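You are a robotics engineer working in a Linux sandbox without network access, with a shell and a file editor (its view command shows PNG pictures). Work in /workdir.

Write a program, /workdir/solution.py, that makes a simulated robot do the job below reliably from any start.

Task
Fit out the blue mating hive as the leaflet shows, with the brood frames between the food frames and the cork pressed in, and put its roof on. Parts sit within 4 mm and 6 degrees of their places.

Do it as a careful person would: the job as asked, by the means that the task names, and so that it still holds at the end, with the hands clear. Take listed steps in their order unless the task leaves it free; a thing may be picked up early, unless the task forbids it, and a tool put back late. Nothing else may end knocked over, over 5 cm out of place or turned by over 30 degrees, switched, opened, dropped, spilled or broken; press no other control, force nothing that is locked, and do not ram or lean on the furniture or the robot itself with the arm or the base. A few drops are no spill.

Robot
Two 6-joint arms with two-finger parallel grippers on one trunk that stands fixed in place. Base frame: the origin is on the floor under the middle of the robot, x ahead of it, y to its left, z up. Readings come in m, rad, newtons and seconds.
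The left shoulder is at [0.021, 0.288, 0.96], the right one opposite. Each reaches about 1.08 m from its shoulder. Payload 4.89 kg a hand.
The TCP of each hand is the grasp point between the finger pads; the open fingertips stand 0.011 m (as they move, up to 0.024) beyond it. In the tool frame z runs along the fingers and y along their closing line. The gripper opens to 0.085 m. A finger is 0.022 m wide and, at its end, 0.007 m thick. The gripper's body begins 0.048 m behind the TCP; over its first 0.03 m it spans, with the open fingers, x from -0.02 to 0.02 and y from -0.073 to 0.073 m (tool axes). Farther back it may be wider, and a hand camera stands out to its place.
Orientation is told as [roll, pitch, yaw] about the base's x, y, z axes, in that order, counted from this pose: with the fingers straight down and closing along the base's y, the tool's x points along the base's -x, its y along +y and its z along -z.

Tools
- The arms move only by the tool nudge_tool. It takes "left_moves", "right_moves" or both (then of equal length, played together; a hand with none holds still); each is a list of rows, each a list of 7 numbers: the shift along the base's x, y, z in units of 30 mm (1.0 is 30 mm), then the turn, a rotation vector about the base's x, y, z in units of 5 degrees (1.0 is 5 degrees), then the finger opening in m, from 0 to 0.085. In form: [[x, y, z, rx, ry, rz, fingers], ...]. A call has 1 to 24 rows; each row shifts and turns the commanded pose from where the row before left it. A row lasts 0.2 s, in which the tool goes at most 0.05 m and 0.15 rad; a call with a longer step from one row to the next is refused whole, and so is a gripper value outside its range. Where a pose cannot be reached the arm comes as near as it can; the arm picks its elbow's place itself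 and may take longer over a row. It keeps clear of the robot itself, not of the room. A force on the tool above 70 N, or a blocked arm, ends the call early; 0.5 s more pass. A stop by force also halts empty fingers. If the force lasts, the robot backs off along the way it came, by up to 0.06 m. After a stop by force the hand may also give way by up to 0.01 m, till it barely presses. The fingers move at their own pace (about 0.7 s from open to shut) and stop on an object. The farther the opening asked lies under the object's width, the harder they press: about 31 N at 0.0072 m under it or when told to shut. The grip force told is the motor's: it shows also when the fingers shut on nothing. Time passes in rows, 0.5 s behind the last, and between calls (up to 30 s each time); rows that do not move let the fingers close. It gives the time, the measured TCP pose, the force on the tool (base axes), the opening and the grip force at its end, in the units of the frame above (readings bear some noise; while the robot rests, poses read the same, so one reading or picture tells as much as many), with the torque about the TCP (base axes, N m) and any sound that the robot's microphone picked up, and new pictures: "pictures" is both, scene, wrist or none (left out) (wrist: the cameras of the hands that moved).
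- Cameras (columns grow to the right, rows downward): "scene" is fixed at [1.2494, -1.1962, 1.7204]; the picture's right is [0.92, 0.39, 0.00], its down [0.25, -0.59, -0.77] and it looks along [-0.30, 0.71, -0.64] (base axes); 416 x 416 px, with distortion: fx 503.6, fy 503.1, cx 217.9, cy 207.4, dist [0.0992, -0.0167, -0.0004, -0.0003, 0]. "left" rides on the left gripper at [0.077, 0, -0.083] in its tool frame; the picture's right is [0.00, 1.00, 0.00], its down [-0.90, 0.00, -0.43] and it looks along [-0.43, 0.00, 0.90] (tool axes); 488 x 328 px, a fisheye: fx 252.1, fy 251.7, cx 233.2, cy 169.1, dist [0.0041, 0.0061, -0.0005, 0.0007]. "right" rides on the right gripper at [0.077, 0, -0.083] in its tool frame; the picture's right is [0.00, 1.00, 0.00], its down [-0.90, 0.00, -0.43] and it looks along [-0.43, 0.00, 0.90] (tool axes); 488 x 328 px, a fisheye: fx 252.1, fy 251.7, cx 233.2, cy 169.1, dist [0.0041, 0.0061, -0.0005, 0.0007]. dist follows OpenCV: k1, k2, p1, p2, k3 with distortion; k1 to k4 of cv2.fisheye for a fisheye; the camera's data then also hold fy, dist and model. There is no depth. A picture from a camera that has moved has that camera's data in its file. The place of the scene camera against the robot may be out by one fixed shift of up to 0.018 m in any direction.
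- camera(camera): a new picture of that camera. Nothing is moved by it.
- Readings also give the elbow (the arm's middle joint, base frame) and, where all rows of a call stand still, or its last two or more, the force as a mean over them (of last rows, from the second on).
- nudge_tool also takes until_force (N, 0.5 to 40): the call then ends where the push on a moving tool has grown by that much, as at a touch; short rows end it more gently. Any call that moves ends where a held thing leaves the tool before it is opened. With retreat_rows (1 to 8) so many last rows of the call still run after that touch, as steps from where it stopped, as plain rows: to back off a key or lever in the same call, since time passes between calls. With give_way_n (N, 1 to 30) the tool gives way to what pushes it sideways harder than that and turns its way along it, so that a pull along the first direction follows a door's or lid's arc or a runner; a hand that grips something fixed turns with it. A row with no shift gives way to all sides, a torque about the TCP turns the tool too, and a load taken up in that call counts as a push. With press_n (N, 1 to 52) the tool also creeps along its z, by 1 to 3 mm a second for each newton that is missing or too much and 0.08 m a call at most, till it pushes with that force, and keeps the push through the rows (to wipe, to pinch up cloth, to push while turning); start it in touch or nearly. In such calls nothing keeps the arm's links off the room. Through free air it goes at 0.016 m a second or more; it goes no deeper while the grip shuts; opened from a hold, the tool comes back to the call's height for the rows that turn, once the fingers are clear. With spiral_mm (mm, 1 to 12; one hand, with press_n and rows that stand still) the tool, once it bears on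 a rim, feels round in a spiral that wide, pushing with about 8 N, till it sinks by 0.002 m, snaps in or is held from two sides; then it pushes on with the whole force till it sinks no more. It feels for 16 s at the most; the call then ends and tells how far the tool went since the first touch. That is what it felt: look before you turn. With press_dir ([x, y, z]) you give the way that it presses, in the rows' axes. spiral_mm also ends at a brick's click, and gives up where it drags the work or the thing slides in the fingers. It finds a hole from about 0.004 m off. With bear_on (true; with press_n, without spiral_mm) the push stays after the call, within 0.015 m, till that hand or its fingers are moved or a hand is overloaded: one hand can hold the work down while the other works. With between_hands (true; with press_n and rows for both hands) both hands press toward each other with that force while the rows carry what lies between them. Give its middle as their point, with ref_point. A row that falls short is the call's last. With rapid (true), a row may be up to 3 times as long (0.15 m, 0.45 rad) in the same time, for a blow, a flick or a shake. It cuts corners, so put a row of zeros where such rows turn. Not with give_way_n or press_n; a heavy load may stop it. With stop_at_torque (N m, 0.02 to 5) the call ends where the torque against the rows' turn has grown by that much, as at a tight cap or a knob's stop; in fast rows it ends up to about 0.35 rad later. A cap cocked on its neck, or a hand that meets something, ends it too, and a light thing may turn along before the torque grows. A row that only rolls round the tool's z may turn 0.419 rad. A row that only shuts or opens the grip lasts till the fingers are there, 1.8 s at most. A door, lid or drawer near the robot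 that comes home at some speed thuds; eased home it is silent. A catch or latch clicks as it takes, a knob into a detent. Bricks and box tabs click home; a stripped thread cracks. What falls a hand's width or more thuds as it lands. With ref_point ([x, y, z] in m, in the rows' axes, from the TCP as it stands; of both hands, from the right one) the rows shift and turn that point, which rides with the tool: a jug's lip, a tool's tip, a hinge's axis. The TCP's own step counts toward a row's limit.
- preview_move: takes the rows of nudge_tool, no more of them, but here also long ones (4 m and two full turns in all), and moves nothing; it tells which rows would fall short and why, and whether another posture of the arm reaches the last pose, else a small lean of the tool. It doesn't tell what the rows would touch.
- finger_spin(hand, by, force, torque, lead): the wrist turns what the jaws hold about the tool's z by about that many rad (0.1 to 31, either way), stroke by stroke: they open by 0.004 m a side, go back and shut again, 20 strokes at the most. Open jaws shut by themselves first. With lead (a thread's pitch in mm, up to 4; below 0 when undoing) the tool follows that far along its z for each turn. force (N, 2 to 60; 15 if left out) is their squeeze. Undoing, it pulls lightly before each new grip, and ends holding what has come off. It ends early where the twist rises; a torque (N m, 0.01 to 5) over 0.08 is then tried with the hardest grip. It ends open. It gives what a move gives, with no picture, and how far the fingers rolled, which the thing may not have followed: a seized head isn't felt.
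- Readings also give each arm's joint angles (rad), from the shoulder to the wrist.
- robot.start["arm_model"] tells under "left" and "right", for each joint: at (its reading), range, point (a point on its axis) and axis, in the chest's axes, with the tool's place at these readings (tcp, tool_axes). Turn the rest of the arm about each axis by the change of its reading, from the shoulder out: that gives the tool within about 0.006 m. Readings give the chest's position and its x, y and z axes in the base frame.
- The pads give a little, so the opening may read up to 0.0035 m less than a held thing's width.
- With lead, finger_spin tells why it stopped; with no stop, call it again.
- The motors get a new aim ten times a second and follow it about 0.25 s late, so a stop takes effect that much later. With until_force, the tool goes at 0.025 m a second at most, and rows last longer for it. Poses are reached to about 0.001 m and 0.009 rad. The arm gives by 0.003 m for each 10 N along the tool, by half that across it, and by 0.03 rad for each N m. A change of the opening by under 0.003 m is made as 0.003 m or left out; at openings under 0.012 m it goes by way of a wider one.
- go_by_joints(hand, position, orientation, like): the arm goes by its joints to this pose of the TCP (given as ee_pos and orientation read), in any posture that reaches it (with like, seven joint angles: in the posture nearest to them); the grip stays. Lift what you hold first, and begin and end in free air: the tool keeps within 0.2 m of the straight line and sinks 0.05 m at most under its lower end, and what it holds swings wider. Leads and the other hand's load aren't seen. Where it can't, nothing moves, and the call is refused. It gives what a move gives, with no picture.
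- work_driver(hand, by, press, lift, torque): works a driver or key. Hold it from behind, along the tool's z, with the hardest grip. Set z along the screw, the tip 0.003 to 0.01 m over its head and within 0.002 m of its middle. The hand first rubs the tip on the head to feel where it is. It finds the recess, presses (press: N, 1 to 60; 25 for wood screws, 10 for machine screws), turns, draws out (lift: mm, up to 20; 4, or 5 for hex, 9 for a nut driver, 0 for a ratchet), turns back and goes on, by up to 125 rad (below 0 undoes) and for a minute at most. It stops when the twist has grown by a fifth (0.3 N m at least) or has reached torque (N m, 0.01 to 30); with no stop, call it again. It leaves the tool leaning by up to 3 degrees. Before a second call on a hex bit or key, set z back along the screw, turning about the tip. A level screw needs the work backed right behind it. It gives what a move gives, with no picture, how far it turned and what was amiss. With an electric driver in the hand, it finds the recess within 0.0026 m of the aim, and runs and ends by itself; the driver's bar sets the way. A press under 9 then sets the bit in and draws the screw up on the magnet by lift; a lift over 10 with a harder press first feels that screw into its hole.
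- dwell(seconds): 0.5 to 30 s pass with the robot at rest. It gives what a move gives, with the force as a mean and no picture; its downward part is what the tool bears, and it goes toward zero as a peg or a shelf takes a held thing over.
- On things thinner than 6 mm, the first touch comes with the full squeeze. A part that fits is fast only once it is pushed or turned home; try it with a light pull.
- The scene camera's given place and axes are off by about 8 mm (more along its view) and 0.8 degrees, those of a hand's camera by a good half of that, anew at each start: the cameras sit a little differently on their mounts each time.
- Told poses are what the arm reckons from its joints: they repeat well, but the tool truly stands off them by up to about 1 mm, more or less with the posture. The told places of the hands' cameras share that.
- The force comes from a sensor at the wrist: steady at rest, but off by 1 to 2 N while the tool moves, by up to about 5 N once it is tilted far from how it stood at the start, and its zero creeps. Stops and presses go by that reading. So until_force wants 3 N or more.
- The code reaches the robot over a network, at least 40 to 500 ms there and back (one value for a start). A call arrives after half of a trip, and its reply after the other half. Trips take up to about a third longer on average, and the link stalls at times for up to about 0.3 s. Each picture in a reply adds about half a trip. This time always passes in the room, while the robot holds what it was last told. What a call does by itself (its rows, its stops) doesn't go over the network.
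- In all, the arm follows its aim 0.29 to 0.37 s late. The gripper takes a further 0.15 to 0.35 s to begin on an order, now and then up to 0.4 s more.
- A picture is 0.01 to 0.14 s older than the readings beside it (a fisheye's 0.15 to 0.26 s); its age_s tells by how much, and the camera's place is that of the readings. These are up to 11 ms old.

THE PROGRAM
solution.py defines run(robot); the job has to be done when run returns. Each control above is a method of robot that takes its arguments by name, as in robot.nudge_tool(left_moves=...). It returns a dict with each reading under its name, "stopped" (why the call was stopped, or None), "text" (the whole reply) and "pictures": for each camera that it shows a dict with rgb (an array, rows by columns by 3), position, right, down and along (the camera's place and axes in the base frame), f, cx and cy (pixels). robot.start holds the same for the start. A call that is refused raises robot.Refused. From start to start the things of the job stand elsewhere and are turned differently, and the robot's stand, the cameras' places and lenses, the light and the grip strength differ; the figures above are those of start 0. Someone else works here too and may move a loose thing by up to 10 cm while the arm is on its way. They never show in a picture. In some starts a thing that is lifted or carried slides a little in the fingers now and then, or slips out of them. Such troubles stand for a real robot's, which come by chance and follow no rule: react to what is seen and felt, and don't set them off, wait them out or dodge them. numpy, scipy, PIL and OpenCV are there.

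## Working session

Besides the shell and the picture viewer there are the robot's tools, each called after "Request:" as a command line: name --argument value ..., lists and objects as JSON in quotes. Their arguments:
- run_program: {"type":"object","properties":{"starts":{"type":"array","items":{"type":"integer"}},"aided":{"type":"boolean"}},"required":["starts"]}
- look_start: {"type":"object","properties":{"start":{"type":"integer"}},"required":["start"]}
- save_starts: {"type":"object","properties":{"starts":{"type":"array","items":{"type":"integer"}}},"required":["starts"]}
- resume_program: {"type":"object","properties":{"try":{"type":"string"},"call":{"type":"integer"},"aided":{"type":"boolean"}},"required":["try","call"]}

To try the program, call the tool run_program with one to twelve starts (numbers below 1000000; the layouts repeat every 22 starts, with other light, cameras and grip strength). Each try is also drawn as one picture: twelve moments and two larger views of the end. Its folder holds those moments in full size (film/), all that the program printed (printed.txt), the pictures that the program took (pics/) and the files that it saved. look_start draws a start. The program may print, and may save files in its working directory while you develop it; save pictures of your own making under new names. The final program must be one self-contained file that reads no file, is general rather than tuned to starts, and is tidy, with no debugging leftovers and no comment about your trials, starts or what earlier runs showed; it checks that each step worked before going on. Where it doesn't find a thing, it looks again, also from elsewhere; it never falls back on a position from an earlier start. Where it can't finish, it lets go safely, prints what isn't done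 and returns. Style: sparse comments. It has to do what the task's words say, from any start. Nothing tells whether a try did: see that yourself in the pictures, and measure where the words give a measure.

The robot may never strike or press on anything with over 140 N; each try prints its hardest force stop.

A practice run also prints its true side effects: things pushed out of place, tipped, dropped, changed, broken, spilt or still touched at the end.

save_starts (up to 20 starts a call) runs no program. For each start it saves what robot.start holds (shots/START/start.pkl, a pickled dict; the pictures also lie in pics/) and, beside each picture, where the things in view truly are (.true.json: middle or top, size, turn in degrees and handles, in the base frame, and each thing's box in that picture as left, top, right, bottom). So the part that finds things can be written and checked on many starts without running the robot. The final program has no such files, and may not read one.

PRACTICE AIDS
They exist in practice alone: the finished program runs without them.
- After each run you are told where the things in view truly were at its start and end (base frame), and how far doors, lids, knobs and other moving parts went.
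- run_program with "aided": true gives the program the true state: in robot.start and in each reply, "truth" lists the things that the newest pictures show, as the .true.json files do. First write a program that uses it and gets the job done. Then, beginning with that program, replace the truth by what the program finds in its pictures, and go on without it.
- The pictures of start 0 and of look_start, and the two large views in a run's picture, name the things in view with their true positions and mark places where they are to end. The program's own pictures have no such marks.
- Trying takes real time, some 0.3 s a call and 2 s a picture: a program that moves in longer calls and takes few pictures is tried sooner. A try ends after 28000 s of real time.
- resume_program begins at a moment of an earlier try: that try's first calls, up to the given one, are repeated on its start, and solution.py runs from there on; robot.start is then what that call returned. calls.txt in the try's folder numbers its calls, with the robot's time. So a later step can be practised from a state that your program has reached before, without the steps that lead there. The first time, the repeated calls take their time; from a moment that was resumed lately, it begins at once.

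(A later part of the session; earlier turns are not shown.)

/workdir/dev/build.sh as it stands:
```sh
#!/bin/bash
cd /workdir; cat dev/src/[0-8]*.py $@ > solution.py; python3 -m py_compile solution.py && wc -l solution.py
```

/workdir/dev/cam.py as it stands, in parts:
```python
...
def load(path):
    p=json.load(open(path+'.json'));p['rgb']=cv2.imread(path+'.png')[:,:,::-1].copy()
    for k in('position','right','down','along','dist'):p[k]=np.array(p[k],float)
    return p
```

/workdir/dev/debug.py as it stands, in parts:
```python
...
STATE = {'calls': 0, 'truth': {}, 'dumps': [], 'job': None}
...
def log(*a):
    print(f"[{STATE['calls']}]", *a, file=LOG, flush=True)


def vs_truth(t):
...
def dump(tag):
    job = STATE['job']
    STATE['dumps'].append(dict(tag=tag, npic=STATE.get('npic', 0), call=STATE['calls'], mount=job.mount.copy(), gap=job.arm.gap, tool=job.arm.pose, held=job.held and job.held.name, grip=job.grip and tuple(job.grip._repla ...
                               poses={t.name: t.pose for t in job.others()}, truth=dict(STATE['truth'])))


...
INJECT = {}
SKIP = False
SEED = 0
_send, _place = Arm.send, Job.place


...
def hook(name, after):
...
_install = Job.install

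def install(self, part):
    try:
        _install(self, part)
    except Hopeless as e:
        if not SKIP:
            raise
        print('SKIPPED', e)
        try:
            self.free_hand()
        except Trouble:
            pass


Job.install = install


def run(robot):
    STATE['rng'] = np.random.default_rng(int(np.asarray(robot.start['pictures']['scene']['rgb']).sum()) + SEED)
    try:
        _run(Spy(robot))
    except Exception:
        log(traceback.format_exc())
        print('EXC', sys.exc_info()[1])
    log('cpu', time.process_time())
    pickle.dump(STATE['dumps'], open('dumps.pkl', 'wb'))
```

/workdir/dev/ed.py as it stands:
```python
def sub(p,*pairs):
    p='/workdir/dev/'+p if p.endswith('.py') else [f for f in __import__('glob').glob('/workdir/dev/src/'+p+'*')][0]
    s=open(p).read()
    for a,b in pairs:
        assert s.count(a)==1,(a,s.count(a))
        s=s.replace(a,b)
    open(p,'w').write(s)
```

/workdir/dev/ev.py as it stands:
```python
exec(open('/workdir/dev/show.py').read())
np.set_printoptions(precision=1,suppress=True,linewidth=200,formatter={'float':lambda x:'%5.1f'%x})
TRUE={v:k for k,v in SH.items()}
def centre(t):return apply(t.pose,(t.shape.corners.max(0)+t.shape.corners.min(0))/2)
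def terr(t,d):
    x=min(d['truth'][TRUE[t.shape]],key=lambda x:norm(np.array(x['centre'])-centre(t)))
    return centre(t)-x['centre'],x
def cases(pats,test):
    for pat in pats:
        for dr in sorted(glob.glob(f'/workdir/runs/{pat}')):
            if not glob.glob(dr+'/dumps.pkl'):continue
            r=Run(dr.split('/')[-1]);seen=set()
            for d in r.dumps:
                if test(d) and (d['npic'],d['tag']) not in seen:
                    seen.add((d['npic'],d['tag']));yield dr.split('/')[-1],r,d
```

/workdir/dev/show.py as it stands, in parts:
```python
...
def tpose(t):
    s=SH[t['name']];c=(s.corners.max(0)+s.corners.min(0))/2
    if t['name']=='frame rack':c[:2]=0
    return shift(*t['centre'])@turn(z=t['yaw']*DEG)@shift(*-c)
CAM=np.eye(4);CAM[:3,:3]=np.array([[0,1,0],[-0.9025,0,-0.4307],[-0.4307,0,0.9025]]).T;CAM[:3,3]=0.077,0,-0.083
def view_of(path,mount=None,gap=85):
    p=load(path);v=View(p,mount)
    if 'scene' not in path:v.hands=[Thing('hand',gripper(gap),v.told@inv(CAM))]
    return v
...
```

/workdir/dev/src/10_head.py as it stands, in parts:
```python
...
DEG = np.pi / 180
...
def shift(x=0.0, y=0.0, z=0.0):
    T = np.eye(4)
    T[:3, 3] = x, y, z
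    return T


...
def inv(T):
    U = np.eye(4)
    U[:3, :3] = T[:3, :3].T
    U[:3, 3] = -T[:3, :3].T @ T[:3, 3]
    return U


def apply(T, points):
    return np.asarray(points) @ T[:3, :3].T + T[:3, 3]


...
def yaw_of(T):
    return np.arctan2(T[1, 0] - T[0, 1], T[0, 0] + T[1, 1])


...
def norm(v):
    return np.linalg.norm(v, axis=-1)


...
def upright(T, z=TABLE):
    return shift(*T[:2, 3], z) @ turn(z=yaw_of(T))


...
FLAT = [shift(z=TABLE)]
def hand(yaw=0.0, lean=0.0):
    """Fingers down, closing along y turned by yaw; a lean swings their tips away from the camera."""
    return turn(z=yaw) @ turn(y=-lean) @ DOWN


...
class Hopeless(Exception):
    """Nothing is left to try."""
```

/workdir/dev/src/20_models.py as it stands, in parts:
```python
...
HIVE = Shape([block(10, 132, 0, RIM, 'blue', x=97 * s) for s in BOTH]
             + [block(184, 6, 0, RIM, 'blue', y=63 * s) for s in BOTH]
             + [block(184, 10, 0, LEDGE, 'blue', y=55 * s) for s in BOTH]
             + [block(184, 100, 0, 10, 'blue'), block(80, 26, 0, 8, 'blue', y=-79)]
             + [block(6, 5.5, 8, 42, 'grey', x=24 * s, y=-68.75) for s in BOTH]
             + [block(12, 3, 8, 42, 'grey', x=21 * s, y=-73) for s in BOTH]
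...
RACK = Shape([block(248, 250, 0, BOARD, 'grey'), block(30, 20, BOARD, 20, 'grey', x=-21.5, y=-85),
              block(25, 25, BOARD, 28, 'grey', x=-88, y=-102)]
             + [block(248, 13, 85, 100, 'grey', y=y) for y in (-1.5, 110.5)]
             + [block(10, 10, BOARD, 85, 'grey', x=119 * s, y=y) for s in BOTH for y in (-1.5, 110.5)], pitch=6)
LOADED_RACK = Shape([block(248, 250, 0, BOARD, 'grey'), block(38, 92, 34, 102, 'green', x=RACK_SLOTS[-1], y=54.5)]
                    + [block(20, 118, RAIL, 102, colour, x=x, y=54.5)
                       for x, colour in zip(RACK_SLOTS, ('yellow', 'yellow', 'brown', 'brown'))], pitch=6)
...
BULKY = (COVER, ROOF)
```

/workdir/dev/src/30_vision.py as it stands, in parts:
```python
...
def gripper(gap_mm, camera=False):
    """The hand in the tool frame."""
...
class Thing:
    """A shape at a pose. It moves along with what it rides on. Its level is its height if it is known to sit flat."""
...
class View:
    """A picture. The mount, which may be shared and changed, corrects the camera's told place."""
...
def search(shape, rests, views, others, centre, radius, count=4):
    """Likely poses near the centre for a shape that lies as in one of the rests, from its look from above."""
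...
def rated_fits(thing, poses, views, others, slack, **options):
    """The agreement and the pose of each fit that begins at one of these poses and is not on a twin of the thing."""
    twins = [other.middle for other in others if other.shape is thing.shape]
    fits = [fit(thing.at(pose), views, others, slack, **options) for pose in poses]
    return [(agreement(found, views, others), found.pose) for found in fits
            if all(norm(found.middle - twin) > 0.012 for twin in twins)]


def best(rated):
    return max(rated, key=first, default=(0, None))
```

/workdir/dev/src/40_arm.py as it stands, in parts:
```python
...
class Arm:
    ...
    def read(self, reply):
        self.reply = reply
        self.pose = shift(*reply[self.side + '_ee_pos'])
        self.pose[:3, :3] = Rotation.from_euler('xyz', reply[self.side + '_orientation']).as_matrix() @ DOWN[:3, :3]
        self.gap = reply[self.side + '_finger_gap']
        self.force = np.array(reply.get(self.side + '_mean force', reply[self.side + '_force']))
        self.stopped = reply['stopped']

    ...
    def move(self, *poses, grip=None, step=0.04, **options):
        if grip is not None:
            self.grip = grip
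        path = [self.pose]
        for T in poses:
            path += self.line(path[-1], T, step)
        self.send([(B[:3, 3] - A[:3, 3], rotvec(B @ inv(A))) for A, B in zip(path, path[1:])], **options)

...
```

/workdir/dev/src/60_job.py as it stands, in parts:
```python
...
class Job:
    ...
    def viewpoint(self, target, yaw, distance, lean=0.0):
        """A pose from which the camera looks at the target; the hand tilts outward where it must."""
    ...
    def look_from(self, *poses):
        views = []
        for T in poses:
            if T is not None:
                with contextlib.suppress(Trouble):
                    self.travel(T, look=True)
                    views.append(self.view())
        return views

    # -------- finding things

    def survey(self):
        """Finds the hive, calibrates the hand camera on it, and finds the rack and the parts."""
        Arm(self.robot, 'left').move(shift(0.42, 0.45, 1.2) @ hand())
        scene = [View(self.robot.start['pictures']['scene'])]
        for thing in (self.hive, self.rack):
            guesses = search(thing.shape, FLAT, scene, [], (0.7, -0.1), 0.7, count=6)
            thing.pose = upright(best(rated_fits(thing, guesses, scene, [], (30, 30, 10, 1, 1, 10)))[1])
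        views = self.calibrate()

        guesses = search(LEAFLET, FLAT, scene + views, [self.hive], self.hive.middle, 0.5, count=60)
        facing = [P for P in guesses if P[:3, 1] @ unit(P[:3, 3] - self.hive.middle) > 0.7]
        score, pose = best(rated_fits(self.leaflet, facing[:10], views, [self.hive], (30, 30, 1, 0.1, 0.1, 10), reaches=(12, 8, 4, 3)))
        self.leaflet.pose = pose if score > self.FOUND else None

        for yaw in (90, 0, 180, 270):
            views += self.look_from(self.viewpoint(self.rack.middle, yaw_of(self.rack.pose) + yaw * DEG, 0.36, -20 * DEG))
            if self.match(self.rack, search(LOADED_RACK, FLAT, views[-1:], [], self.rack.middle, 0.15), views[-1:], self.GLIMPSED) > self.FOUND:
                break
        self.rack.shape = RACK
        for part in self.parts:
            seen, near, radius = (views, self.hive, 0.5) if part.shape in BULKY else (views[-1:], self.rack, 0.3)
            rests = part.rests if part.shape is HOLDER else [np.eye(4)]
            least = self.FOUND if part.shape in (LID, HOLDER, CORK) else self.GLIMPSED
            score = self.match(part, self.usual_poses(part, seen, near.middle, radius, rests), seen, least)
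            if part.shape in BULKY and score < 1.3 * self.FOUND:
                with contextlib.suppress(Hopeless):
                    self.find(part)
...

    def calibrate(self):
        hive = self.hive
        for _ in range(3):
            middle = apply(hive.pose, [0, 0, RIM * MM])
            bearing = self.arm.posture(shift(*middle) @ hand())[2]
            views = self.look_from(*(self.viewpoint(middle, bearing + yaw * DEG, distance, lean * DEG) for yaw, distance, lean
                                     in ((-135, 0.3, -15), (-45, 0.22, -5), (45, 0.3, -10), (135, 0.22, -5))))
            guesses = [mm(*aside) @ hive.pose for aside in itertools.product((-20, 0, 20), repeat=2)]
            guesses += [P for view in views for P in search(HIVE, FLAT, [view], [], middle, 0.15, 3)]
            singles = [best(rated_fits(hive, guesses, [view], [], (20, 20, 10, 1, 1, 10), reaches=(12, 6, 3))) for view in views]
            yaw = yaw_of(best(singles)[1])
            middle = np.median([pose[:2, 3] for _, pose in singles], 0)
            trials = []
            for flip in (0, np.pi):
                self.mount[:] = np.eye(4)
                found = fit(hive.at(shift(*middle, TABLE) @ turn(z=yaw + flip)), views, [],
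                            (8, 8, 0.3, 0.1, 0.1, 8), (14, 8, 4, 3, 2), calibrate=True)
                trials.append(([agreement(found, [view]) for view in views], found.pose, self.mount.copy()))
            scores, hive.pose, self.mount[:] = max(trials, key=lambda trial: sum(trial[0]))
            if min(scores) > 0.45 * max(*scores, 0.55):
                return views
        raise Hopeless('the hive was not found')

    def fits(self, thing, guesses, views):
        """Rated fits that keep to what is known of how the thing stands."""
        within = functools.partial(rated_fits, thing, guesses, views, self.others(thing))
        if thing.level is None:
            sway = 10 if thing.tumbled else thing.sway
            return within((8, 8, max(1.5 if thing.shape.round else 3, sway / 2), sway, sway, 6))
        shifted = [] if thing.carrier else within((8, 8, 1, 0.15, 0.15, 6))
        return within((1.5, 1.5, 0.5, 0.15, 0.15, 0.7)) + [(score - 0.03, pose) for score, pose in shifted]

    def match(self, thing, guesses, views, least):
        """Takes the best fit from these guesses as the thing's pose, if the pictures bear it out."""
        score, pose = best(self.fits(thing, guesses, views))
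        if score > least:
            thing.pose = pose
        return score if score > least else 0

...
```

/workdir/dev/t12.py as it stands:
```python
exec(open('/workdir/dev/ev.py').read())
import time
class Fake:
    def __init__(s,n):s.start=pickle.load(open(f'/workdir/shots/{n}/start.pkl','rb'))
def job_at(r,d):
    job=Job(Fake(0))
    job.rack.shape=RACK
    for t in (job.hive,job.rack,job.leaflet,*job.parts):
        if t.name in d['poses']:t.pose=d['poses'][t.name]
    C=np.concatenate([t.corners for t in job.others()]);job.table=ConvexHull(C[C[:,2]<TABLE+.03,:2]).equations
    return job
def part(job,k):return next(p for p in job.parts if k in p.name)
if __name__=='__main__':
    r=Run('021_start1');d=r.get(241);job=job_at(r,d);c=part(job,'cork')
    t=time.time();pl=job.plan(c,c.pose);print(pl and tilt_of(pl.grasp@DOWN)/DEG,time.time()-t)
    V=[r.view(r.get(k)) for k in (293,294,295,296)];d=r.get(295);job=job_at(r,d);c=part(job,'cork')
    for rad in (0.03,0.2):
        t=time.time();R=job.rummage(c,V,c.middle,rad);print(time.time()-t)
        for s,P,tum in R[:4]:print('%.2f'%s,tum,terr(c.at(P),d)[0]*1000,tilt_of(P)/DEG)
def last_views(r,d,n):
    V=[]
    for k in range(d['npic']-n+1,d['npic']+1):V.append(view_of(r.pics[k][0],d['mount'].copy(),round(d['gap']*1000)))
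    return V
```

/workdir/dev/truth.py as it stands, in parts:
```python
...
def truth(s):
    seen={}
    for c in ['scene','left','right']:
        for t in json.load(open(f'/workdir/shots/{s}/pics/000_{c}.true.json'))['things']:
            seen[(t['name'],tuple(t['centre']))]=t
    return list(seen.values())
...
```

```bash
cd /workdir; cat dev/show.py; cat > dev/t24.py <<'EOF'
exec(open('/workdir/dev/ev.py').read())
import json,sys,time
for dr in sorted(glob.glob('/workdir/shots/1???')):
    st=pickle.load(open(dr+'/start.pkl','rb'));tr=json.load(open(dr+'/pics/000_scene.true.json'))
    scene=[View(st['pictures']['scene'])];out=dr[-4:]
    for shape,name in ((HIVE,'hive body'),(LOADED_RACK,'frame rack')):
        th=Thing('x',shape);x=next(t for t in tr if t['name']==name)
        R=sorted(rated_fits(th,search(shape,FLAT,scene,[],(0.7,-0.1),0.7,count=6),scene,[],(30,30,10,1,1,10)),key=first,reverse=True)
        e=[norm((apply(P,shape.middle)-x['centre'])[:2]) for s,P in R]
        wrong=max([s for (s,P),d in zip(R,e) if d>.1],default=0)
        out+=f" | {R[0][0]:.2f} e{e[0]*1000:4.0f} dy{(yaw_of(R[0][1])/DEG-x['yaw']+180)%360-180:5.0f} wrong {wrong:.2f}"
    print(out,'shirt' if any('shirt' in t['name'] for t in tr) else '',flush=True)
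EOF
python3 dev/t24.py
```

```text
import sys,glob,json,importlib;sys.path.insert(0,'/workdir/dev');sys.path.insert(0,'/workdir')
import numpy as np,cv2
exec(open('/workdir/dev/src/10_head.py').read())
for f in sorted(glob.glob('/workdir/dev/src/[2-8]*.py')):exec(compile(open(f).read(),f,'exec'))
from cam import load
from truth import truth
def tile(ims,cols,out='/workdir/view/m.png'):
    H=max(i.shape[0] for i in ims);W=max(i.shape[1] for i in ims)
    rows=-(-len(ims)//cols);o=np.zeros((rows*H,cols*W,3),np.uint8)
    for k,i in enumerate(ims):o[k//cols*H:k//cols*H+i.shape[0],k%cols*W:k%cols*W+i.shape[1]]=i
    cv2.imwrite(out,o)
SH={'hive body':HIVE,'frame feeder':FEEDER,'queen excluder':EXCLUDER,'food frame':FOOD,'brood frame':BROOD,'feeder lid':LID,'entrance slide':SLIDE,'inner cover':COVER,'queen cell holder':HOLDER,'hive roof':ROOF,'vent cork':CORK,'frame rack':RACK}
def tpose(t):
    s=SH[t['name']];c=(s.corners.max(0)+s.corners.min(0))/2
    if t['name']=='frame rack':c[:2]=0
    return shift(*t['centre'])@turn(z=t['yaw']*DEG)@shift(*-c)
CAM=np.eye(4);CAM[:3,:3]=np.array([[0,1,0],[-0.9025,0,-0.4307],[-0.4307,0,0.9025]]).T;CAM[:3,3]=0.077,0,-0.083
def view_of(path,mount=None,gap=85):
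    p=load(path);v=View(p,mount)
    if 'scene' not in path:v.hands=[Thing('hand',gripper(gap),v.told@inv(CAM))]
    return v
def rundir(s):return sorted(glob.glob(f'/workdir/runs/01[01]_start{s}'))[0]
def survey(s,mount):return [view_of(f[:-4],mount) for f in sorted(glob.glob(rundir(s)+'/pics/*_right.png'))[1:]]
def things_of(s):
    out={}
    for t in sorted(truth(s%22),key=lambda t:t['centre'][0]):
        if t['name'] in SH:
            n=t['name']+('2' if t['name'] in out else '')
            out[n]=Thing(n,SH[t['name']],tpose(t));out[n].truth=t
    return out
def draw(view,things,others=(),z=3,pad=15,crop=True,dots=True):
    im=cv2.resize(view.rgb[:,:,::-1].astype(np.uint8),None,fx=z,fy=z,interpolation=cv2.INTER_CUBIC);U=[]
    for t in things:
        E=t.shape.edges;P=apply(t.pose,E[:,:3]);R=t.pose[:3,:3];ray=P-view.pose[:3,3]
        n,m=E[:,6:9]@R.T,E[:,9:12]@R.T;a,b=(n*ray).sum(1)<0,(m*ray).sum(1)<0
        k=(a!=b)|a&((n*m).sum(1)<.7)
        h=view.hands
        if t in h:view.hands=[]
        k[k]=view.shows(P[k],t,[o for o in others if o.name!=t.name]);view.hands=h
        uv=(view.project(P[k])+.5)*z-.5;U.append(uv)
        for (u,v),o in zip(uv,(a!=b)[k]):
            if dots:im[int(round(v)):int(round(v))+2,int(round(u)):int(round(u))+2]=(255,0,255) if o else (0,255,255)
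    U=np.concatenate(U)
    if crop and len(U):
        a=np.maximum(U.min(0)-pad*z,0).astype(int);b=(U.max(0)+pad*z).astype(int);im=im[a[1]:b[1],a[0]:b[0]]
    return im
def err(a,b):
    d=departure(inv(b)@a);return np.r_[d[:3]/MM,d[3:]/DEG]
np.set_printoptions(precision=2,suppress=True,linewidth=200)
import pickle
NAMES={p.name:p.shape for p in kit(None)};NAMES.update(hive=HIVE,rack=RACK,leaflet=LEAFLET)
class Run:
    def __init__(s,pat):
        s.dir=sorted(glob.glob(f'/workdir/runs/*{pat}'))[-1];s.dumps=pickle.load(open(s.dir+'/dumps.pkl','rb'))
        s.pics=[(f[:-5],json.load(open(f))) for f in sorted(glob.glob(s.dir+'/pics/*_right.json'))]
    def get(s,call,tag=''):
        return [d for d in s.dumps if d['call']==call and tag in d['tag']][-1]
    def view(s,d):
        c=d['tool']@CAM
        if 'npic' in d:f=s.pics[d['npic']][0]
        else:f=min(s.pics,key=lambda p:norm(np.array(p[1]['position'])-c[:3,3])+norm(np.array(p[1]['right'])-c[:3,0]))[0]
        return view_of(f,d['mount'].copy(),round(d['gap']*1000))
    def things(s,d):return {n:Thing(n,NAMES[n],p) for n,p in d['poses'].items()}
def pic(run,call,names,z=3,pad=12,crop=True,dots=True):
    d=run.get(call);T=run.things(d);v=run.view(d)
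    ts=[t for n,t in T.items() if any(k in n for k in names)]
    try:im=draw(v,ts,list(T.values()),z=z,pad=pad,crop=crop,dots=dots)
    except Exception:im=draw(v,ts,[],z=1,crop=False,dots=False)
    im=im.copy();cv2.putText(im,str(call),(3,14),0,.5,(0,255,0),1);return imTraceback (most recent call last):
  File "/workdir/dev/t24.py", line 7, in <module>
    th=Thing('x',shape);x=next(t for t in tr if t['name']==name)
                          ~~~~^^^^^^^^^^^^^^^^^^^^^^^^^^^^^^^^^^
  File "/workdir/dev/t24.py", line 7, in <genexpr>
    th=Thing('x',shape);x=next(t for t in tr if t['name']==name)
                                                ~^^^^^^^^
TypeError: string indices must be integers, not 'str'
```

```bash
cd /workdir; sed -i "s#tr=json.load(open(dr+'/pics/000_scene.true.json'))#tr=json.load(open(dr+'/pics/000_scene.true.json'))['things']#" dev/t24.py; time python3 dev/t24.py
```

```text
1000 | 0.73 e  16 dy   -1 wrong 0.00 | 0.59 e  17 dy    0 wrong 0.13 
1001 | 0.68 e  19 dy    1 wrong 0.00 | 0.49 e  20 dy    0 wrong 0.23 
1002 | 0.74 e  22 dy   -1 wrong 0.23 | 0.46 e  26 dy   -0 wrong 0.15 
1003 | 0.72 e  40 dy    1 wrong 0.00 | 0.53 e  38 dy    1 wrong 0.22 shirt
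1004 | 0.59 e  17 dy   -0 wrong 0.13 | 0.38 e  38 dy   -1 wrong 0.16 
1005 | 0.61 e   5 dy    1 wrong 0.10 | 0.43 e  12 dy    2 wrong 0.20 shirt
1006 | 0.52 e  27 dy   -1 wrong 0.00 | 0.60 e  22 dy   -1 wrong 0.22 
1007 | 0.65 e   8 dy   -0 wrong 0.12 | 0.38 e   8 dy    1 wrong 0.25 
1008 | 0.57 e  25 dy    1 wrong 0.00 | 0.45 e  27 dy    1 wrong 0.17 
1009 | 0.28 e   9 dy -164 wrong 0.00 | 0.52 e  19 dy   -0 wrong 0.19 
1010 | 0.65 e  10 dy    1 wrong 0.13 | 0.45 e  12 dy    0 wrong 0.00 
1011 | 0.69 e  14 dy    0 wrong 0.16 | 0.47 e  21 dy    1 wrong 0.21 
1012 | 0.60 e  25 dy   -0 wrong 0.00 | 0.40 e  36 dy    1 wrong 0.23 
1013 | 0.69 e  43 dy    0 wrong 0.00 | 0.52 e  47 dy   -0 wrong 0.21 
1014 | 0.64 e   8 dy    0 wrong 0.00 | 0.43 e   6 dy   -0 wrong 0.20 
1015 | 0.66 e  31 dy   -0 wrong 0.17 | 0.55 e  27 dy    1 wrong 0.25 
1016 | 0.64 e  11 dy   -0 wrong 0.00 | 0.56 e  12 dy    0 wrong 0.20 
1017 | 0.82 e  34 dy   -1 wrong 0.00 | 0.49 e  34 dy   -0 wrong 0.00 
1018 | 0.66 e  21 dy   -0 wrong 0.00 | 0.46 e  24 dy   -0 wrong 0.21 
1019 | 0.58 e  11 dy   -0 wrong 0.00 | 0.38 e  13 dy    0 wrong 0.21 
1020 | 0.70 e  31 dy   -1 wrong 0.00 | 0.36 e  29 dy   -0 wrong 0.17 
1021 | 0.56 e  12 dy   -1 wrong 0.14 | 0.49 e  11 dy   -0 wrong 0.23 
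1022 | 0.74 e  10 dy    0 wrong 0.00 | 0.48 e  11 dy    0 wrong 0.29 
1023 | 0.63 e   5 dy   -0 wrong 0.00 | 0.50 e   7 dy   -1 wrong 0.00 
1024 | 0.74 e  30 dy    0 wrong 0.00 | 0.44 e  44 dy    1 wrong 0.19 
1025 | 0.71 e  36 dy   -1 wrong 0.00 | 0.63 e  34 dy   -0 wrong 0.14 shirt
1026 | 0.80 e  10 dy   -0 wrong 0.00 | 0.54 e   9 dy   -0 wrong 0.00 
1027 | 0.66 e  12 dy    0 wrong 0.00 | 0.50 e  13 dy    0 wrong 0.20 shirt
1028 | 0.69 e  21 dy    0 wrong 0.20 | 0.48 e  24 dy    1 wrong 0.21 
1029 | 0.65 e  47 dy   -0 wrong 0.00 | 0.48 e  44 dy    0 wrong 0.00 
1030 | 0.60 e  22 dy   -1 wrong 0.00 | 0.44 e  25 dy   -0 wrong 0.19 
1031 | 0.68 e  18 dy    0 wrong 0.00 | 0.51 e  15 dy   -0 wrong 0.18 
1032 | 0.72 e  22 dy    0 wrong 0.00 | 0.57 e  18 dy   -1 wrong 0.20 
1033 | 0.74 e   7 dy   -1 wrong 0.00 | 0.50 e   2 dy    0 wrong 0.21 
1034 | 0.80 e  16 dy    1 wrong 0.00 | 0.50 e  27 dy    2 wrong 0.21 shirt
1035 | 0.67 e  21 dy   -0 wrong 0.00 | 0.50 e  22 dy    1 wrong 0.17 
1036 | 0.58 e  21 dy    1 wrong 0.00 | 0.59 e  23 dy    1 wrong 0.20 
1037 | 0.52 e  26 dy   -0 wrong 0.00 | 0.52 e  21 dy   -0 wrong 0.21 
1038 | 0.77 e  17 dy    1 wrong 0.17 | 0.55 e  28 dy    2 wrong 0.16 
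1039 | 0.74 e   6 dy   -0 wrong 0.00 | 0.50 e   7 dy   -0 wrong 0.21 
1040 | 0.60 e   6 dy   -0 wrong 0.00 | 0.53 e   6 dy   -0 wrong 0.23 
1041 | 0.60 e   4 dy    0 wrong 0.00 | 0.57 e   1 dy    2 wrong 0.15 
1042 | 0.54 e  11 dy   -1 wrong 0.17 | 0.59 e  10 dy    0 wrong 0.23 
1043 | 0.65 e  16 dy   -0 wrong 0.00 | 0.47 e  14 dy    0 wrong 0.23 
1044 | 0.75 e  29 dy   -1 wrong 0.00 | 0.58 e  35 dy   -1 wrong 0.22 
1045 | 0.65 e   7 dy    0 wrong 0.00 | 0.46 e   8 dy   -0 wrong 0.21 
1046 | 0.73 e   5 dy   -0 wrong 0.25 | 0.35 e  11 dy   -0 wrong 0.30 
1047 | 0.19 e  51 dy    3 wrong 0.00 | 0.62 e  16 dy    1 wrong 0.28 
1048 | 0.70 e  14 dy   -0 wrong 0.00 | 0.63 e  13 dy    0 wrong 0.16 
1049 | 0.59 e  20 dy    0 wrong 0.15 | 0.50 e  19 dy    1 wrong 0.00 
1050 | 0.52 e  13 dy   -0 wrong 0.00 | 0.56 e  15 dy    0 wrong 0.00 
1051 | 0.70 e  11 dy    0 wrong 0.17 | 0.31 e  19 dy    0 wrong 0.19 
1052 | 0.60 e  29 dy    1 wrong 0.00 | 0.44 e  36 dy    1 wrong 0.26 
1053 | 0.68 e  12 dy    2 wrong 0.00 | 0.50 e  15 dy    1 wrong 0.00 
1054 | 0.73 e  29 dy    1 wrong 0.14 | 0.44 e  31 dy    1 wrong 0.28 
1055 | 0.71 e  36 dy   -1 wrong 0.15 | 0.44 e  44 dy   -2 wrong 0.17 
1056 | 0.67 e  20 dy   -0 wrong 0.16 | 0.39 e  38 dy    1 wrong 0.20 
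1057 | 0.55 e  29 dy    1 wrong 0.00 | 0.44 e  31 dy    1 wrong 0.00 
1058 | 0.70 e  33 dy -179 wrong 0.00 | 0.56 e  17 dy    0 wrong 0.24 shirt
1059 | 0.15 e 111 dy  146 wrong 0.15 | 0.43 e  17 dy    0 wrong 0.26 shirt
real	1m19.284s
user	1m18.645s
sys	0m0.928s
```

```bash
cd /workdir; python3 - <<'EOF'
import cv2,numpy as np
fs=['shots/1009','shots/1047','shots/1059','runs/032_start188','shots/1046','shots/1051']
ims=[cv2.imread(f+'/pics/000_scene.png') for f in fs]
print([i.shape for i in ims])
cv2.imwrite('view/m.png',np.vstack([np.hstack(ims[:3]),np.hstack(ims[3:])]))
EOF
```

```text
[(416, 416, 3), (416, 416, 3), (416, 416, 3), (416, 416, 3), (416, 416, 3), (416, 416, 3)]
```

View /workdir/view/m.png

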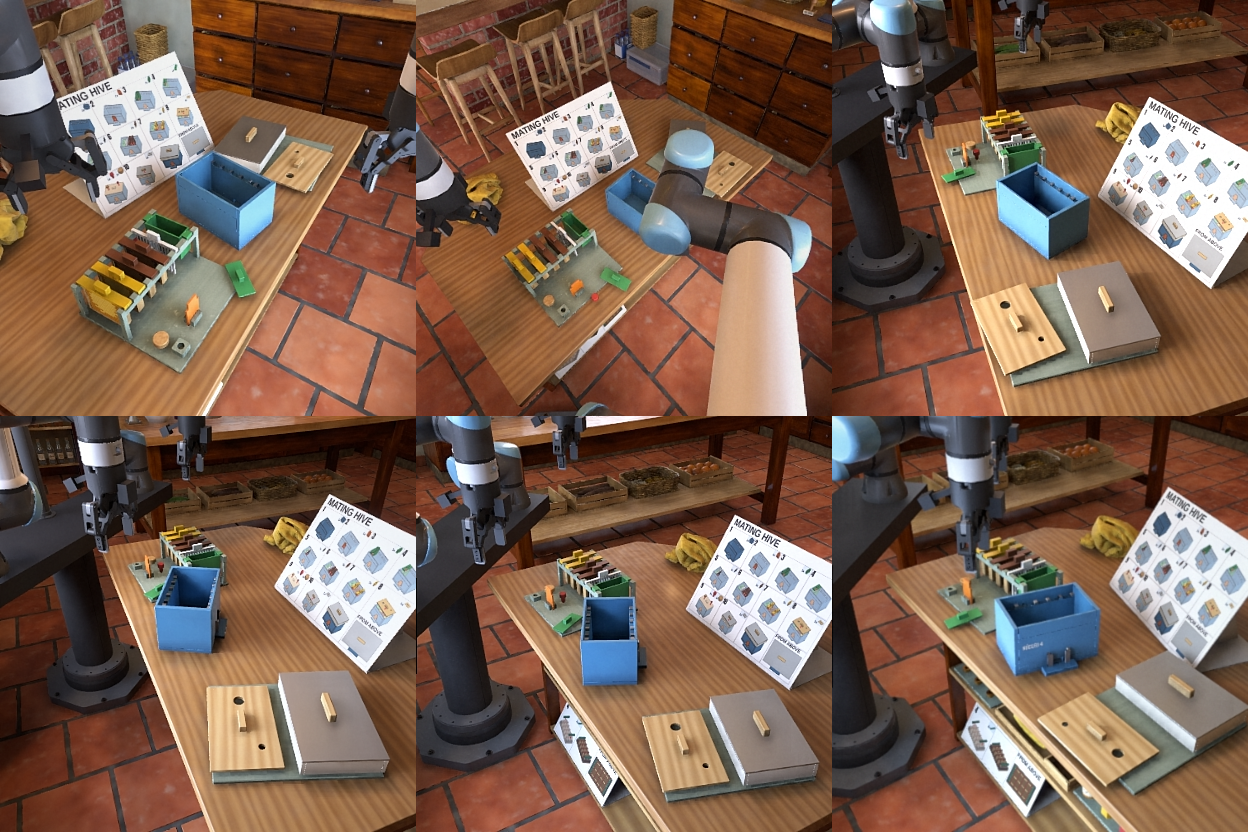

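```bash
cd /workdir; cat > dev/t24.py <<'EOF'
exec(open('/workdir/dev/ev.py').read())
import json,sys,time
for dr in sorted(glob.glob('/workdir/shots/1???')):
    st=pickle.load(open(dr+'/start.pkl','rb'));tr=json.load(open(dr+'/pics/000_scene.true.json'))['things']
    out=dr[-4:];bs=[]
    for cam in ('scene','right','left'):
        V=[View(st['pictures'][cam])]
        if cam!='scene':V[0].hands=[Thing('hand',gripper(85),V[0].told@inv(CAM))]
        shape,name=HIVE,'hive body'
        th=Thing('x',shape);x=next(t for t in tr if t['name']==name)
        R=sorted(rated_fits(th,search(shape,FLAT,V,[],(0.7,-0.1),0.7,count=6),V,[],(30,30,10,1,1,10),reaches=(12,8,4,3,2)),key=first,reverse=True)
        e=[norm((apply(P,shape.middle)-x['centre'])[:2]) for s,P in R]
        wrong=max([s for (s,P),d in zip(R,e) if d>.1],default=0)
        out+=f" | {R[0][0]:.2f} e{e[0]*1000:4.0f} w {wrong:.2f}"
        bs.append((R[0][0],e[0]))
    if min(b[0] for b in bs[:2])<.45 or max(bs)[1]>.04:print(out,'<<<'*(max(bs)[1]>.04),flush=True)
EOF
time python3 dev/t24.py
```

```text
Traceback (most recent call last):
  File "/workdir/dev/t24.py", line 16, in <module>
    if min(b[0] for b in bs[:2])<.45 or max(bs)[1]>.04:print(out,'<<<'*(max(bs)[1]>.04),flush=True)
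                                                                 ~~~~~^^~~~~~~~~~~~~~~~
TypeError: can't multiply sequence by non-int of type 'numpy.bool'

real	0m3.324s
user	0m3.512s
sys	0m0.123s
```

```bash
cd /workdir; sed -i "s/'<<<'\*(max(bs)\[1\]>.04)/'<<<'*int(max(bs)[1]>.04)/" dev/t24.py; time python3 dev/t24.py
```

```text
1000 | 0.73 e  16 w 0.00 | 0.19 e 325 w 0.19 | 0.49 e  24 w 0.12 
1001 | 0.68 e  19 w 0.00 | 0.19 e  79 w 0.00 | 0.34 e  45 w 0.00 
1003 | 0.72 e  40 w 0.00 | 0.54 e   9 w 0.00 | 0.30 e  31 w 0.00 <<<
1005 | 0.61 e   5 w 0.11 | 0.13 e  35 w 0.07 | 0.14 e  15 w 0.00 
1006 | 0.52 e  27 w 0.00 | 0.29 e  55 w 0.15 | 0.57 e   4 w 0.00 
1007 | 0.65 e   8 w 0.16 | 0.20 e  24 w 0.15 | 0.66 e   9 w 0.00 
1012 | 0.60 e  25 w 0.00 | 0.26 e 116 w 0.26 | 0.27 e   4 w 0.00 
1013 | 0.68 e  43 w 0.20 | 0.19 e  56 w 0.16 | 0.16 e  24 w 0.08 <<<
1015 | 0.66 e  31 w 0.18 | 0.37 e  30 w 0.00 | 0.12 e  60 w 0.11 
1016 | 0.65 e  12 w 0.00 | 0.11 e 123 w 0.11 | 0.28 e  32 w 0.00 
1017 | 0.82 e  34 w 0.00 | 0.13 e  31 w 0.07 | 0.25 e  24 w 0.14 
1018 | 0.66 e  21 w 0.00 | 0.18 e  47 w 0.00 | 0.34 e  27 w 0.16 
1019 | 0.58 e  11 w 0.00 | 0.23 e  99 w 0.20 | 0.23 e  86 w 0.17 
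1020 | 0.70 e  31 w 0.17 | 0.14 e  72 w 0.14 | 0.61 e   8 w 0.00 
1026 | 0.80 e  10 w 0.00 | 0.25 e  28 w 0.00 | 0.44 e  67 w 0.00 
1027 | 0.66 e  12 w 0.00 | 0.43 e   4 w 0.00 | 0.41 e  11 w 0.00 
1028 | 0.69 e  21 w 0.21 | 0.12 e  50 w 0.10 | 0.29 e 123 w 0.29 
1029 | 0.65 e  46 w 0.00 | 0.48 e   7 w 0.00 | 0.40 e  17 w 0.09 <<<
1032 | 0.72 e  22 w 0.00 | 0.34 e   6 w 0.10 | 0.40 e  37 w 0.00 
1034 | 0.80 e  16 w 0.00 | 0.21 e  49 w 0.00 | 0.40 e   8 w 0.10 
1035 | 0.67 e  21 w 0.00 | 0.23 e  79 w 0.18 | 0.57 e  28 w 0.09 
1036 | 0.58 e  21 w 0.00 | 0.33 e  26 w 0.00 | 0.18 e  57 w 0.00 
1041 | 0.60 e   4 w 0.00 | 0.21 e  52 w 0.00 | 0.14 e  52 w 0.12 
1042 | 0.54 e  11 w 0.17 | 0.24 e  61 w 0.00 | 0.61 e  12 w 0.00 
1044 | 0.76 e  29 w 0.00 | 0.43 e   9 w 0.11 | 0.25 e  38 w 0.00 
1045 | 0.65 e   7 w 0.00 | 0.15 e  50 w 0.00 | 0.25 e  28 w 0.12 
1047 | 0.20 e  65 w 0.00 | 0.68 e   4 w 0.00 | 0.38 e  62 w 0.15 
1048 | 0.70 e  14 w 0.00 | 0.15 e  67 w 0.00 | 0.14 e 150 w 0.14 
1049 | 0.59 e  20 w 0.13 | 0.25 e 116 w 0.25 | 0.12 e  21 w 0.08 
1050 | 0.52 e  13 w 0.00 | 0.17 e 136 w 0.17 | 0.56 e   7 w 0.00 
1056 | 0.67 e  20 w 0.16 | 0.13 e  53 w 0.09 | 0.10 e 104 w 0.10 
1057 | 0.55 e  29 w 0.00 | 0.21 e  32 w 0.00 | 0.48 e  24 w 0.00 
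1059 | 0.16 e 121 w 0.16 | 0.15 e 179 w 0.15 | 0.53 e   6 w 0.00 
real	2m35.048s
user	2m33.596s
sys	0m1.792s
```

```bash
cd /workdir; python3 - <<'EOF'
import sys
sys.path.insert(0,'/workdir/dev')
from ed import sub
sub('60',
("""        Arm(self.robot, 'left').move(shift(0.42, 0.45, 1.2) @ hand())
        scene = [View(self.robot.start['pictures']['scene'])]
        for thing in (self.hive, self.rack):
            guesses = search(thing.shape, FLAT, scene, [], (0.7, -0.1), 0.7, count=6)
            thing.pose = upright(best(rated_fits(thing, guesses, scene, [], (30, 30, 10, 1, 1, 10)))[1])
        views = self.calibrate()
""","""        Arm(self.robot, 'left').move(shift(0.42, 0.45, 1.2) @ hand())
        scene, *wrists = ([View(self.robot.start['pictures'][name])] for name in ('scene', 'left', 'right'))
        for self.hive.pose in self.sightings(self.hive, scene, *wrists):
            if views := self.calibrate():
                break
        else:
            raise Hopeless('the hive was not found')
"""),
("""        for yaw in (90, 0, 180, 270):
            views += self.look_from(self.viewpoint(self.rack.middle, yaw_of(self.rack.pose) + yaw * DEG, 0.36, -20 * DEG))
            if self.match(self.rack, search(LOADED_RACK, FLAT, views[-1:], [], self.rack.middle, 0.15), views[-1:], self.GLIMPSED) > self.FOUND:
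                break
""","""        for self.rack.pose, yaw in itertools.product(self.sightings(self.rack, scene, views), (90, 0, 180, 270)):
            views += self.look_from(self.viewpoint(self.rack.middle, yaw_of(self.rack.pose) + yaw * DEG, 0.36, -20 * DEG))
            if self.match(self.rack, search(LOADED_RACK, FLAT, views[-1:], [], self.rack.middle, 0.15), views[-1:], self.FOUND):
                break
        else:
            raise Hopeless('the rack was not found')
"""),
("""    def calibrate(self):
        hive = self.hive
""","""    def sightings(self, thing, *groups):
        \"\"\"The three likeliest places on the table for the thing, each as some group of pictures shows it.\"\"\"
        others, rated, poses = self.others(thing, self.leaflet), [], []
        for views in groups:
            guesses = search(thing.shape, FLAT, views, others, (0.7, -0.1), 0.7, count=6)
            rated += rated_fits(thing, guesses, views, others, (30, 30, 10, 1, 1, 10), reaches=(12, 8, 4, 3, 2))
        for _, pose in sorted(rated, key=first, reverse=True):
            if all(norm((pose - other)[:2, 3]) > 0.1 for other in poses):
                poses.append(upright(pose))
        return poses[:3]

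    def calibrate(self):
        \"\"\"Fits the hive and the camera's mount to pictures from all round; gives these if they agree.\"\"\"
        hive = self.hive
"""),
("""                return views
        raise Hopeless('the hive was not found')
""","""                return views
        return None
"""))
EOF
cat > dev/t25.py <<'EOF'
__name__='x';exec(open('/workdir/dev/t12.py').read())
for dr in sorted(glob.glob('/workdir/runs/02[27]*')+glob.glob('/workdir/runs/031*')+glob.glob('/workdir/runs/01[89]*'))+['/workdir/runs/032_start188']:
    name=dr.split('/')[-1];n=int(name.split('start')[1])
    T={t['name']:t for t in truth(n%22)}
    if '188' in name:
        mount=np.eye(4);hp=tpose(T['hive body']);pics=[f[:-5] for f in sorted(glob.glob(dr+'/pics/*_right.json'))];k=5
    else:
        r=Run(name);d=next(d for d in r.dumps if d['tag']=='match rack');mount=d['mount'];hp=d['poses']['hive'];pics=[p[0] for p in r.pics];k=d['npic']
    job=Job(Fake(0));job.hive.pose=hp
    V=[view_of(f,mount) for f in pics[k-4:k]];scene=[view_of(dr+'/pics/000_scene')]
    out=name
    for G in (V,scene):
        R=sorted(rated_fits(job.rack,search(LOADED_RACK,FLAT,G,[job.hive],(0.7,-0.1),0.7,count=6),G,[job.hive],(30,30,10,1,1,10),reaches=(12,8,4,3,2)),key=first,reverse=True)
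        e=[norm(P[:2,3]-T['frame rack']['centre'][:2]) for s,P in R]
        out+=f" | {R[0][0]:.2f} e{e[0]*1000:4.0f} w {max([s for (s,P),d in zip(R,e) if d>.1],default=0):.2f}"
    for kk in ([k] if '188' not in name else range(k,k+4)):
        v=[view_of(pics[kk],mount)];c=np.array(T['frame rack']['centre']) if '188' not in name else np.array([.866,.2,.8])
        out+=' close %.2f'%best(job.fits(job.rack,search(LOADED_RACK,FLAT,v,[],c,0.15),v))[0]
    print(out,flush=True)
EOF
time python3 dev/t25.py
```

```text
018_start0 | 0.41 e   5 w 0.15 | 0.52 e   9 w 0.18 close 0.40
018_start1 | 0.41 e   3 w 0.00 | 0.53 e   9 w 0.13 close 0.44
018_start10 | 0.47 e   2 w 0.20 | 0.47 e  36 w 0.21 close 0.47
018_start14 | 0.44 e   2 w 0.18 | 0.56 e   5 w 0.26 close 0.45
018_start17 | 0.53 e   4 w 0.00 | 0.46 e  22 w 0.10 close 0.55
018_start20 | 0.55 e   1 w 0.00 | 0.58 e  20 w 0.22 close 0.55
018_start3 | 0.54 e   2 w 0.00 | 0.52 e  33 w 0.18 close 0.51
018_start7 | 0.41 e   1 w 0.00 | 0.51 e  18 w 0.00 close 0.51Traceback (most recent call last):
  File "/workdir/dev/t25.py", line 8, in <module>
    r=Run(name);d=next(d for d in r.dumps if d['tag']=='match rack');mount=d['mount'];hp=d['poses']['hive'];pics=[p[0] for p in r.pics];k=d['npic']
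  File "<string>", line 54, in __init__
FileNotFoundError: [Errno 2] No such file or directory: '/workdir/runs/019_start15/dumps.pkl'

real	0m20.955s
user	0m21.073s
sys	0m0.136s
```

```bash
cd /workdir; sed -i "s#+glob.glob('/workdir/runs/01\[89\]\*')##" dev/t25.py; time python3 dev/t25.py
```

```text
022_start18 | 0.53 e   2 w 0.00 | 0.53 e  23 w 0.18 close 0.51
022_start2 | 0.49 e   1 w 0.25 | 0.57 e  15 w 0.25 close 0.45
022_start3 | 0.54 e   2 w 0.26 | 0.52 e  33 w 0.18 close 0.53
022_start6 | 0.53 e   2 w 0.00 | 0.43 e  32 w 0.22 close 0.60
022_start8 | 0.37 e   1 w 0.00 | 0.57 e  22 w 0.20 close 0.34
022_start9 | 0.37 e   3 w 0.27 | 0.51 e  34 w 0.23 close 0.45
027_start132 | 0.40 e   1 w 0.19 | 0.58 e  38 w 0.21 close 0.40
027_start133 | 0.45 e   1 w 0.00 | 0.55 e  18 w 0.21 close 0.46
027_start134 | 0.56 e   3 w 0.22 | 0.52 e  15 w 0.21 close 0.54
027_start135 | 0.51 e   2 w 0.28 | 0.49 e  25 w 0.23 close 0.50
027_start136 | 0.44 e   1 w 0.00 | 0.52 e   8 w 0.18 close 0.50
027_start137 | 0.45 e   0 w 0.19 | 0.57 e  17 w 0.19 close 0.45
027_start138 | 0.51 e   2 w 0.00 | 0.52 e  14 w 0.21 close 0.55
027_start139 | 0.41 e   2 w 0.00 | 0.52 e  22 w 0.22 close 0.51
027_start140 | 0.46 e   2 w 0.00 | 0.55 e  12 w 0.22 close 0.47
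027_start141 | 0.39 e   2 w 0.00 | 0.47 e  29 w 0.17 close 0.49
027_start142 | 0.42 e   2 w 0.00 | 0.50 e  18 w 0.19 close 0.48
027_start143 | 0.40 e   2 w 0.00 | 0.48 e   3 w 0.14 close 0.42
031_start167 | 0.53 e   1 w 0.00 | 0.54 e  21 w 0.16 close 0.54
031_start168 | 0.51 e   3 w 0.20 | 0.52 e   1 w 0.24 close 0.52
031_start169 | 0.53 e   1 w 0.00 | 0.53 e  24 w 0.15 close 0.57
031_start170 | 0.56 e   1 w 0.00 | 0.57 e  17 w 0.16 close 0.51
031_start171 | 0.49 e   0 w 0.00 | 0.47 e  11 w 0.18 close 0.48
031_start172 | 0.55 e   1 w 0.22 | 0.52 e  16 w 0.19 close 0.50
031_start173 | 0.46 e   3 w 0.00 | 0.49 e  32 w 0.17 close 0.55
031_start174 | 0.49 e   1 w 0.00 | 0.56 e  30 w 0.21 close 0.55
031_start175 | 0.52 e   3 w 0.20 | 0.22 e 592 w 0.22 close 0.50
031_start176 | 0.52 e   1 w 0.22 | 0.51 e  25 w 0.21 close 0.49
031_start177 | 0.43 e   1 w 0.00 | 0.55 e   3 w 0.00 close 0.45
031_start178 | 0.53 e   2 w 0.00 | 0.54 e  11 w 0.23 close 0.51
032_start188 | 0.44 e   2 w 0.00 | 0.26 e 586 w 0.26 close 0.03 close 0.03 close 0.03 close 0.02
real	1m25.441s
user	1m25.104s
sys	0m0.284s
```

```bash
cd /workdir; python3 - <<'EOF'
import sys
sys.path.insert(0,'/workdir/dev')
from ed import sub
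sub('60',
("""        views = self.calibrate()
""" if False else """            raise Hopeless('the hive was not found')

""","""            raise Hopeless('the hive was not found')

"""),
("""        for self.rack.pose, yaw in itertools.product(self.sightings(self.rack, scene, views), (90, 0, 180, 270)):
            views += self.look_from(self.viewpoint(self.rack.middle, yaw_of(self.rack.pose) + yaw * DEG, 0.36, -20 * DEG))
            if self.match(self.rack, search(LOADED_RACK, FLAT, views[-1:], [], self.rack.middle, 0.15), views[-1:], self.FOUND):
                break
        else:
            raise Hopeless('the rack was not found')
        self.rack.shape = RACK
        for part in self.parts:
            seen, near, radius = (views, self.hive, 0.5) if part.shape in BULKY else (views[-1:], self.rack, 0.3)
""","""        close = self.find_rack(self.sightings(self.rack, scene, views))
        for part in self.parts:
            seen, near, radius = (views + close, self.hive, 0.5) if part.shape in BULKY else (close, self.rack, 0.3)
"""),
("""    def fits(self, thing, guesses, views):
""","""    def find_rack(self, sightings):
        \"\"\"Looks at the likely places from close by till the loaded rack is seen; gives the picture that shows it.\"\"\"
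        rack, found = self.rack, [(0, None, None)]
        for rack.pose, yaw in itertools.product(sightings, (90, 0, 180, 270)):
            if close := self.look_from(self.viewpoint(rack.middle, yaw_of(rack.pose) + yaw * DEG, 0.36, -20 * DEG)):
                guesses = search(rack.shape, FLAT, close, [], rack.middle, 0.15)
                found += [(*rated, close) for rated in self.fits(rack, guesses, close)]
            if best(found)[0] > self.FOUND:
                break
        score, pose, close = best(found)
        if score < self.GLIMPSED:
            raise Hopeless('the rack was not found')
        rack.pose, rack.shape = pose, RACK
        return close

    def fits(self, thing, guesses, views):
"""))
EOF
cat >> dev/debug.py <<'EOF'


hook('find_rack', lambda self, r, dt, s: (log('rack', vs_truth(self.rack)), dump('match rack')))
EOF
sed -n 84,125p dev/src/60_job.py; dev/build.sh dev/debug.py; cat dev/sum.py
```

```text
            T = self.lifted(shift(*(target - apply(T @ self.camera, [0, 0, distance]))) @ T)
            if self.arm.posture(T)[0] > Arm.SPARE:
                break
        return T if self.arm.reaches(T) and self.clear(T, 0.085, self.others(self.held)) else None

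    def look_from(self, *poses):
        views = []
        for T in poses:
            if T is not None:
                with contextlib.suppress(Trouble):
                    self.travel(T, look=True)
                    views.append(self.view())
        return views

    # -------- finding things

    def survey(self):
        """Finds the hive, calibrates the hand camera on it, and finds the rack and the parts."""
        Arm(self.robot, 'left').move(shift(0.42, 0.45, 1.2) @ hand())
        scene, *wrists = ([View(self.robot.start['pictures'][name])] for name in ('scene', 'left', 'right'))
        for self.hive.pose in self.sightings(self.hive, scene, *wrists):
            if views := self.calibrate():
                break
        else:
            raise Hopeless('the hive was not found')

        guesses = search(LEAFLET, FLAT, scene + views, [self.hive], self.hive.middle, 0.5, count=60)
        facing = [P for P in guesses if P[:3, 1] @ unit(P[:3, 3] - self.hive.middle) > 0.7]
        score, pose = best(rated_fits(self.leaflet, facing[:10], views, [self.hive], (30, 30, 1, 0.1, 0.1, 10), reaches=(12, 8, 4, 3)))
        self.leaflet.pose = pose if score > self.FOUND else None

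        close = self.find_rack(self.sightings(self.rack, scene, views))
        for part in self.parts:
            seen, near, radius = (views + close, self.hive, 0.5) if part.shape in BULKY else (close, self.rack, 0.3)
            rests = part.rests if part.shape is HOLDER else [np.eye(4)]
            least = self.FOUND if part.shape in (LID, HOLDER, CORK) else self.GLIMPSED
            score = self.match(part, self.usual_poses(part, seen, near.middle, radius, rests), seen, least)
            if part.shape in BULKY and score < 1.3 * self.FOUND:
                with contextlib.suppress(Hopeless):
                    self.find(part)
            if part.local is not None and self.floor_at(part.middle) > TABLE:
                part.ride(self.rack)
1691 solution.py
import sys,glob,re
for d in sorted(glob.glob('/workdir/runs/'+sys.argv[1]+'*')):
    out=[];txt=open(d+'/log.txt').read()
    for l in txt.split('\n'):
        c=l.split(']')[0][1:]
        if m:=re.search(r'fetched (.*) True',l):out.append('|'+''.join(w[:2] for w in m[1].split()[-3:]))
        elif m:=re.search(r'lower stopped (\w+) part-seat \[(.*?)\]',l):out.append('%.0f'%float(m[2].split()[2]))
        elif 'NOT SEATED' in l:out.append(f'NS@{c}')
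        elif m:=re.search(r'(?:attempt|free_hand|find) TROUBLE (.*)',l):out.append(f'<<{m[1]}@{c}>>')
        elif m:=re.search(r'(?:install|survey) HOPELESS (.*)',l):out.append(f'<<<{m[1]}@{c}>>>')
        elif 'set down' in l:out.append(f'setdown@{c}')
        elif m:=re.search(r'\] found .*err \[(.*?)\].*truetilt (\d+)',l):out.append(f'found@{c}(e%.0f,t{m[2]})'%max(abs(float(x)) for x in m[1].split()))
        elif 'INJECT' in l:out.append(f'INJ@{c}')
        elif 'pushed' in l:out.append('push')
        elif 'dragged' in l:out.append('drag')
        elif 'plan NONE' in l:out.append('noplan')
        elif m:=re.search(r'pressed cork (.*)',l):out.append('p'+m[1][0])
        elif 'out of reach' in l:out.append(f'OOR@{c}')
        elif 'sound' in l:out.append(f'snd@{c}')
        elif re.match(r'\w*Error',l):out.append(l[:80])
    o=' '.join(out)
    for a,b in (('it slipped out of the fingers','slip'),('is no longer where it was','gone'),('lies the wrong way','regr'),('lies out of the way','far'),('no grip reaches the','nogrip'),('was not gripped','notgr'),('does not sit right','nosit'),('noplan noplan','noplan'),('the ',''),('entrance ',''),('queen cell ',''),(' frame',''),('<<','<'),('>>','>')):o=o.replace(a,b)
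    out=[' '.join(x for x in re.split(r' (?=\|)',o) if len(sys.argv)>2 or not re.fullmatch(r'\|\w+( -?\d+){0,4}( pT)?',x))]
    print(d.split('/')[-1],' '.join(out),'DONE' if 'SEATED roof' in txt and 'Traceback' not in txt else 'FAILED')
```

```bash
cd /workdir; python3 - <<'EOF'
s=open('dev/debug.py').read()
s=s.replace("SEED = 0\n","SEED = 0\nLAST = None\n")
s=s.replace("""def install(self, part):
    try:
        _install(self, part)
""","""def install(self, part):
    if STATE.get('over'):
        raise Hopeless('test over')
    STATE['over'] = part.name == LAST
    STATE['tries'] = 0
    try:
        _install(self, part)
""")
s=s.replace("""Job.install = install
""","""Job.install = install
_attempt = Job.attempt


def attempt(self, part, doubt):
    STATE['tries'] += 1
    if SKIP and STATE['tries'] > 7:
        log('install HOPELESS too many tries')
        raise Hopeless('too many tries')
    _attempt(self, part, doubt)


Job.attempt = attempt
""")
open('dev/debug.py','w').write(s)
EOF
cat > dev/inj.sh <<'EOF'
#!/bin/bash
# inj.sh "{'slide':1}" seed "'last part'"
cd /workdir; sed "s/^INJECT = {}/INJECT = $1/; s/^SKIP = False/SKIP = True/; s/^SEED = 0/SEED = ${2:-0}/; s/^LAST = None/LAST = ${3:-None}/" dev/debug.py > /tmp/dbg.py; dev/build.sh /tmp/dbg.py
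EOF
dev/inj.sh "{'frame':.45,'excluder':.3}" 1 "'second food frame'"
```

```text
1708 solution.py
```

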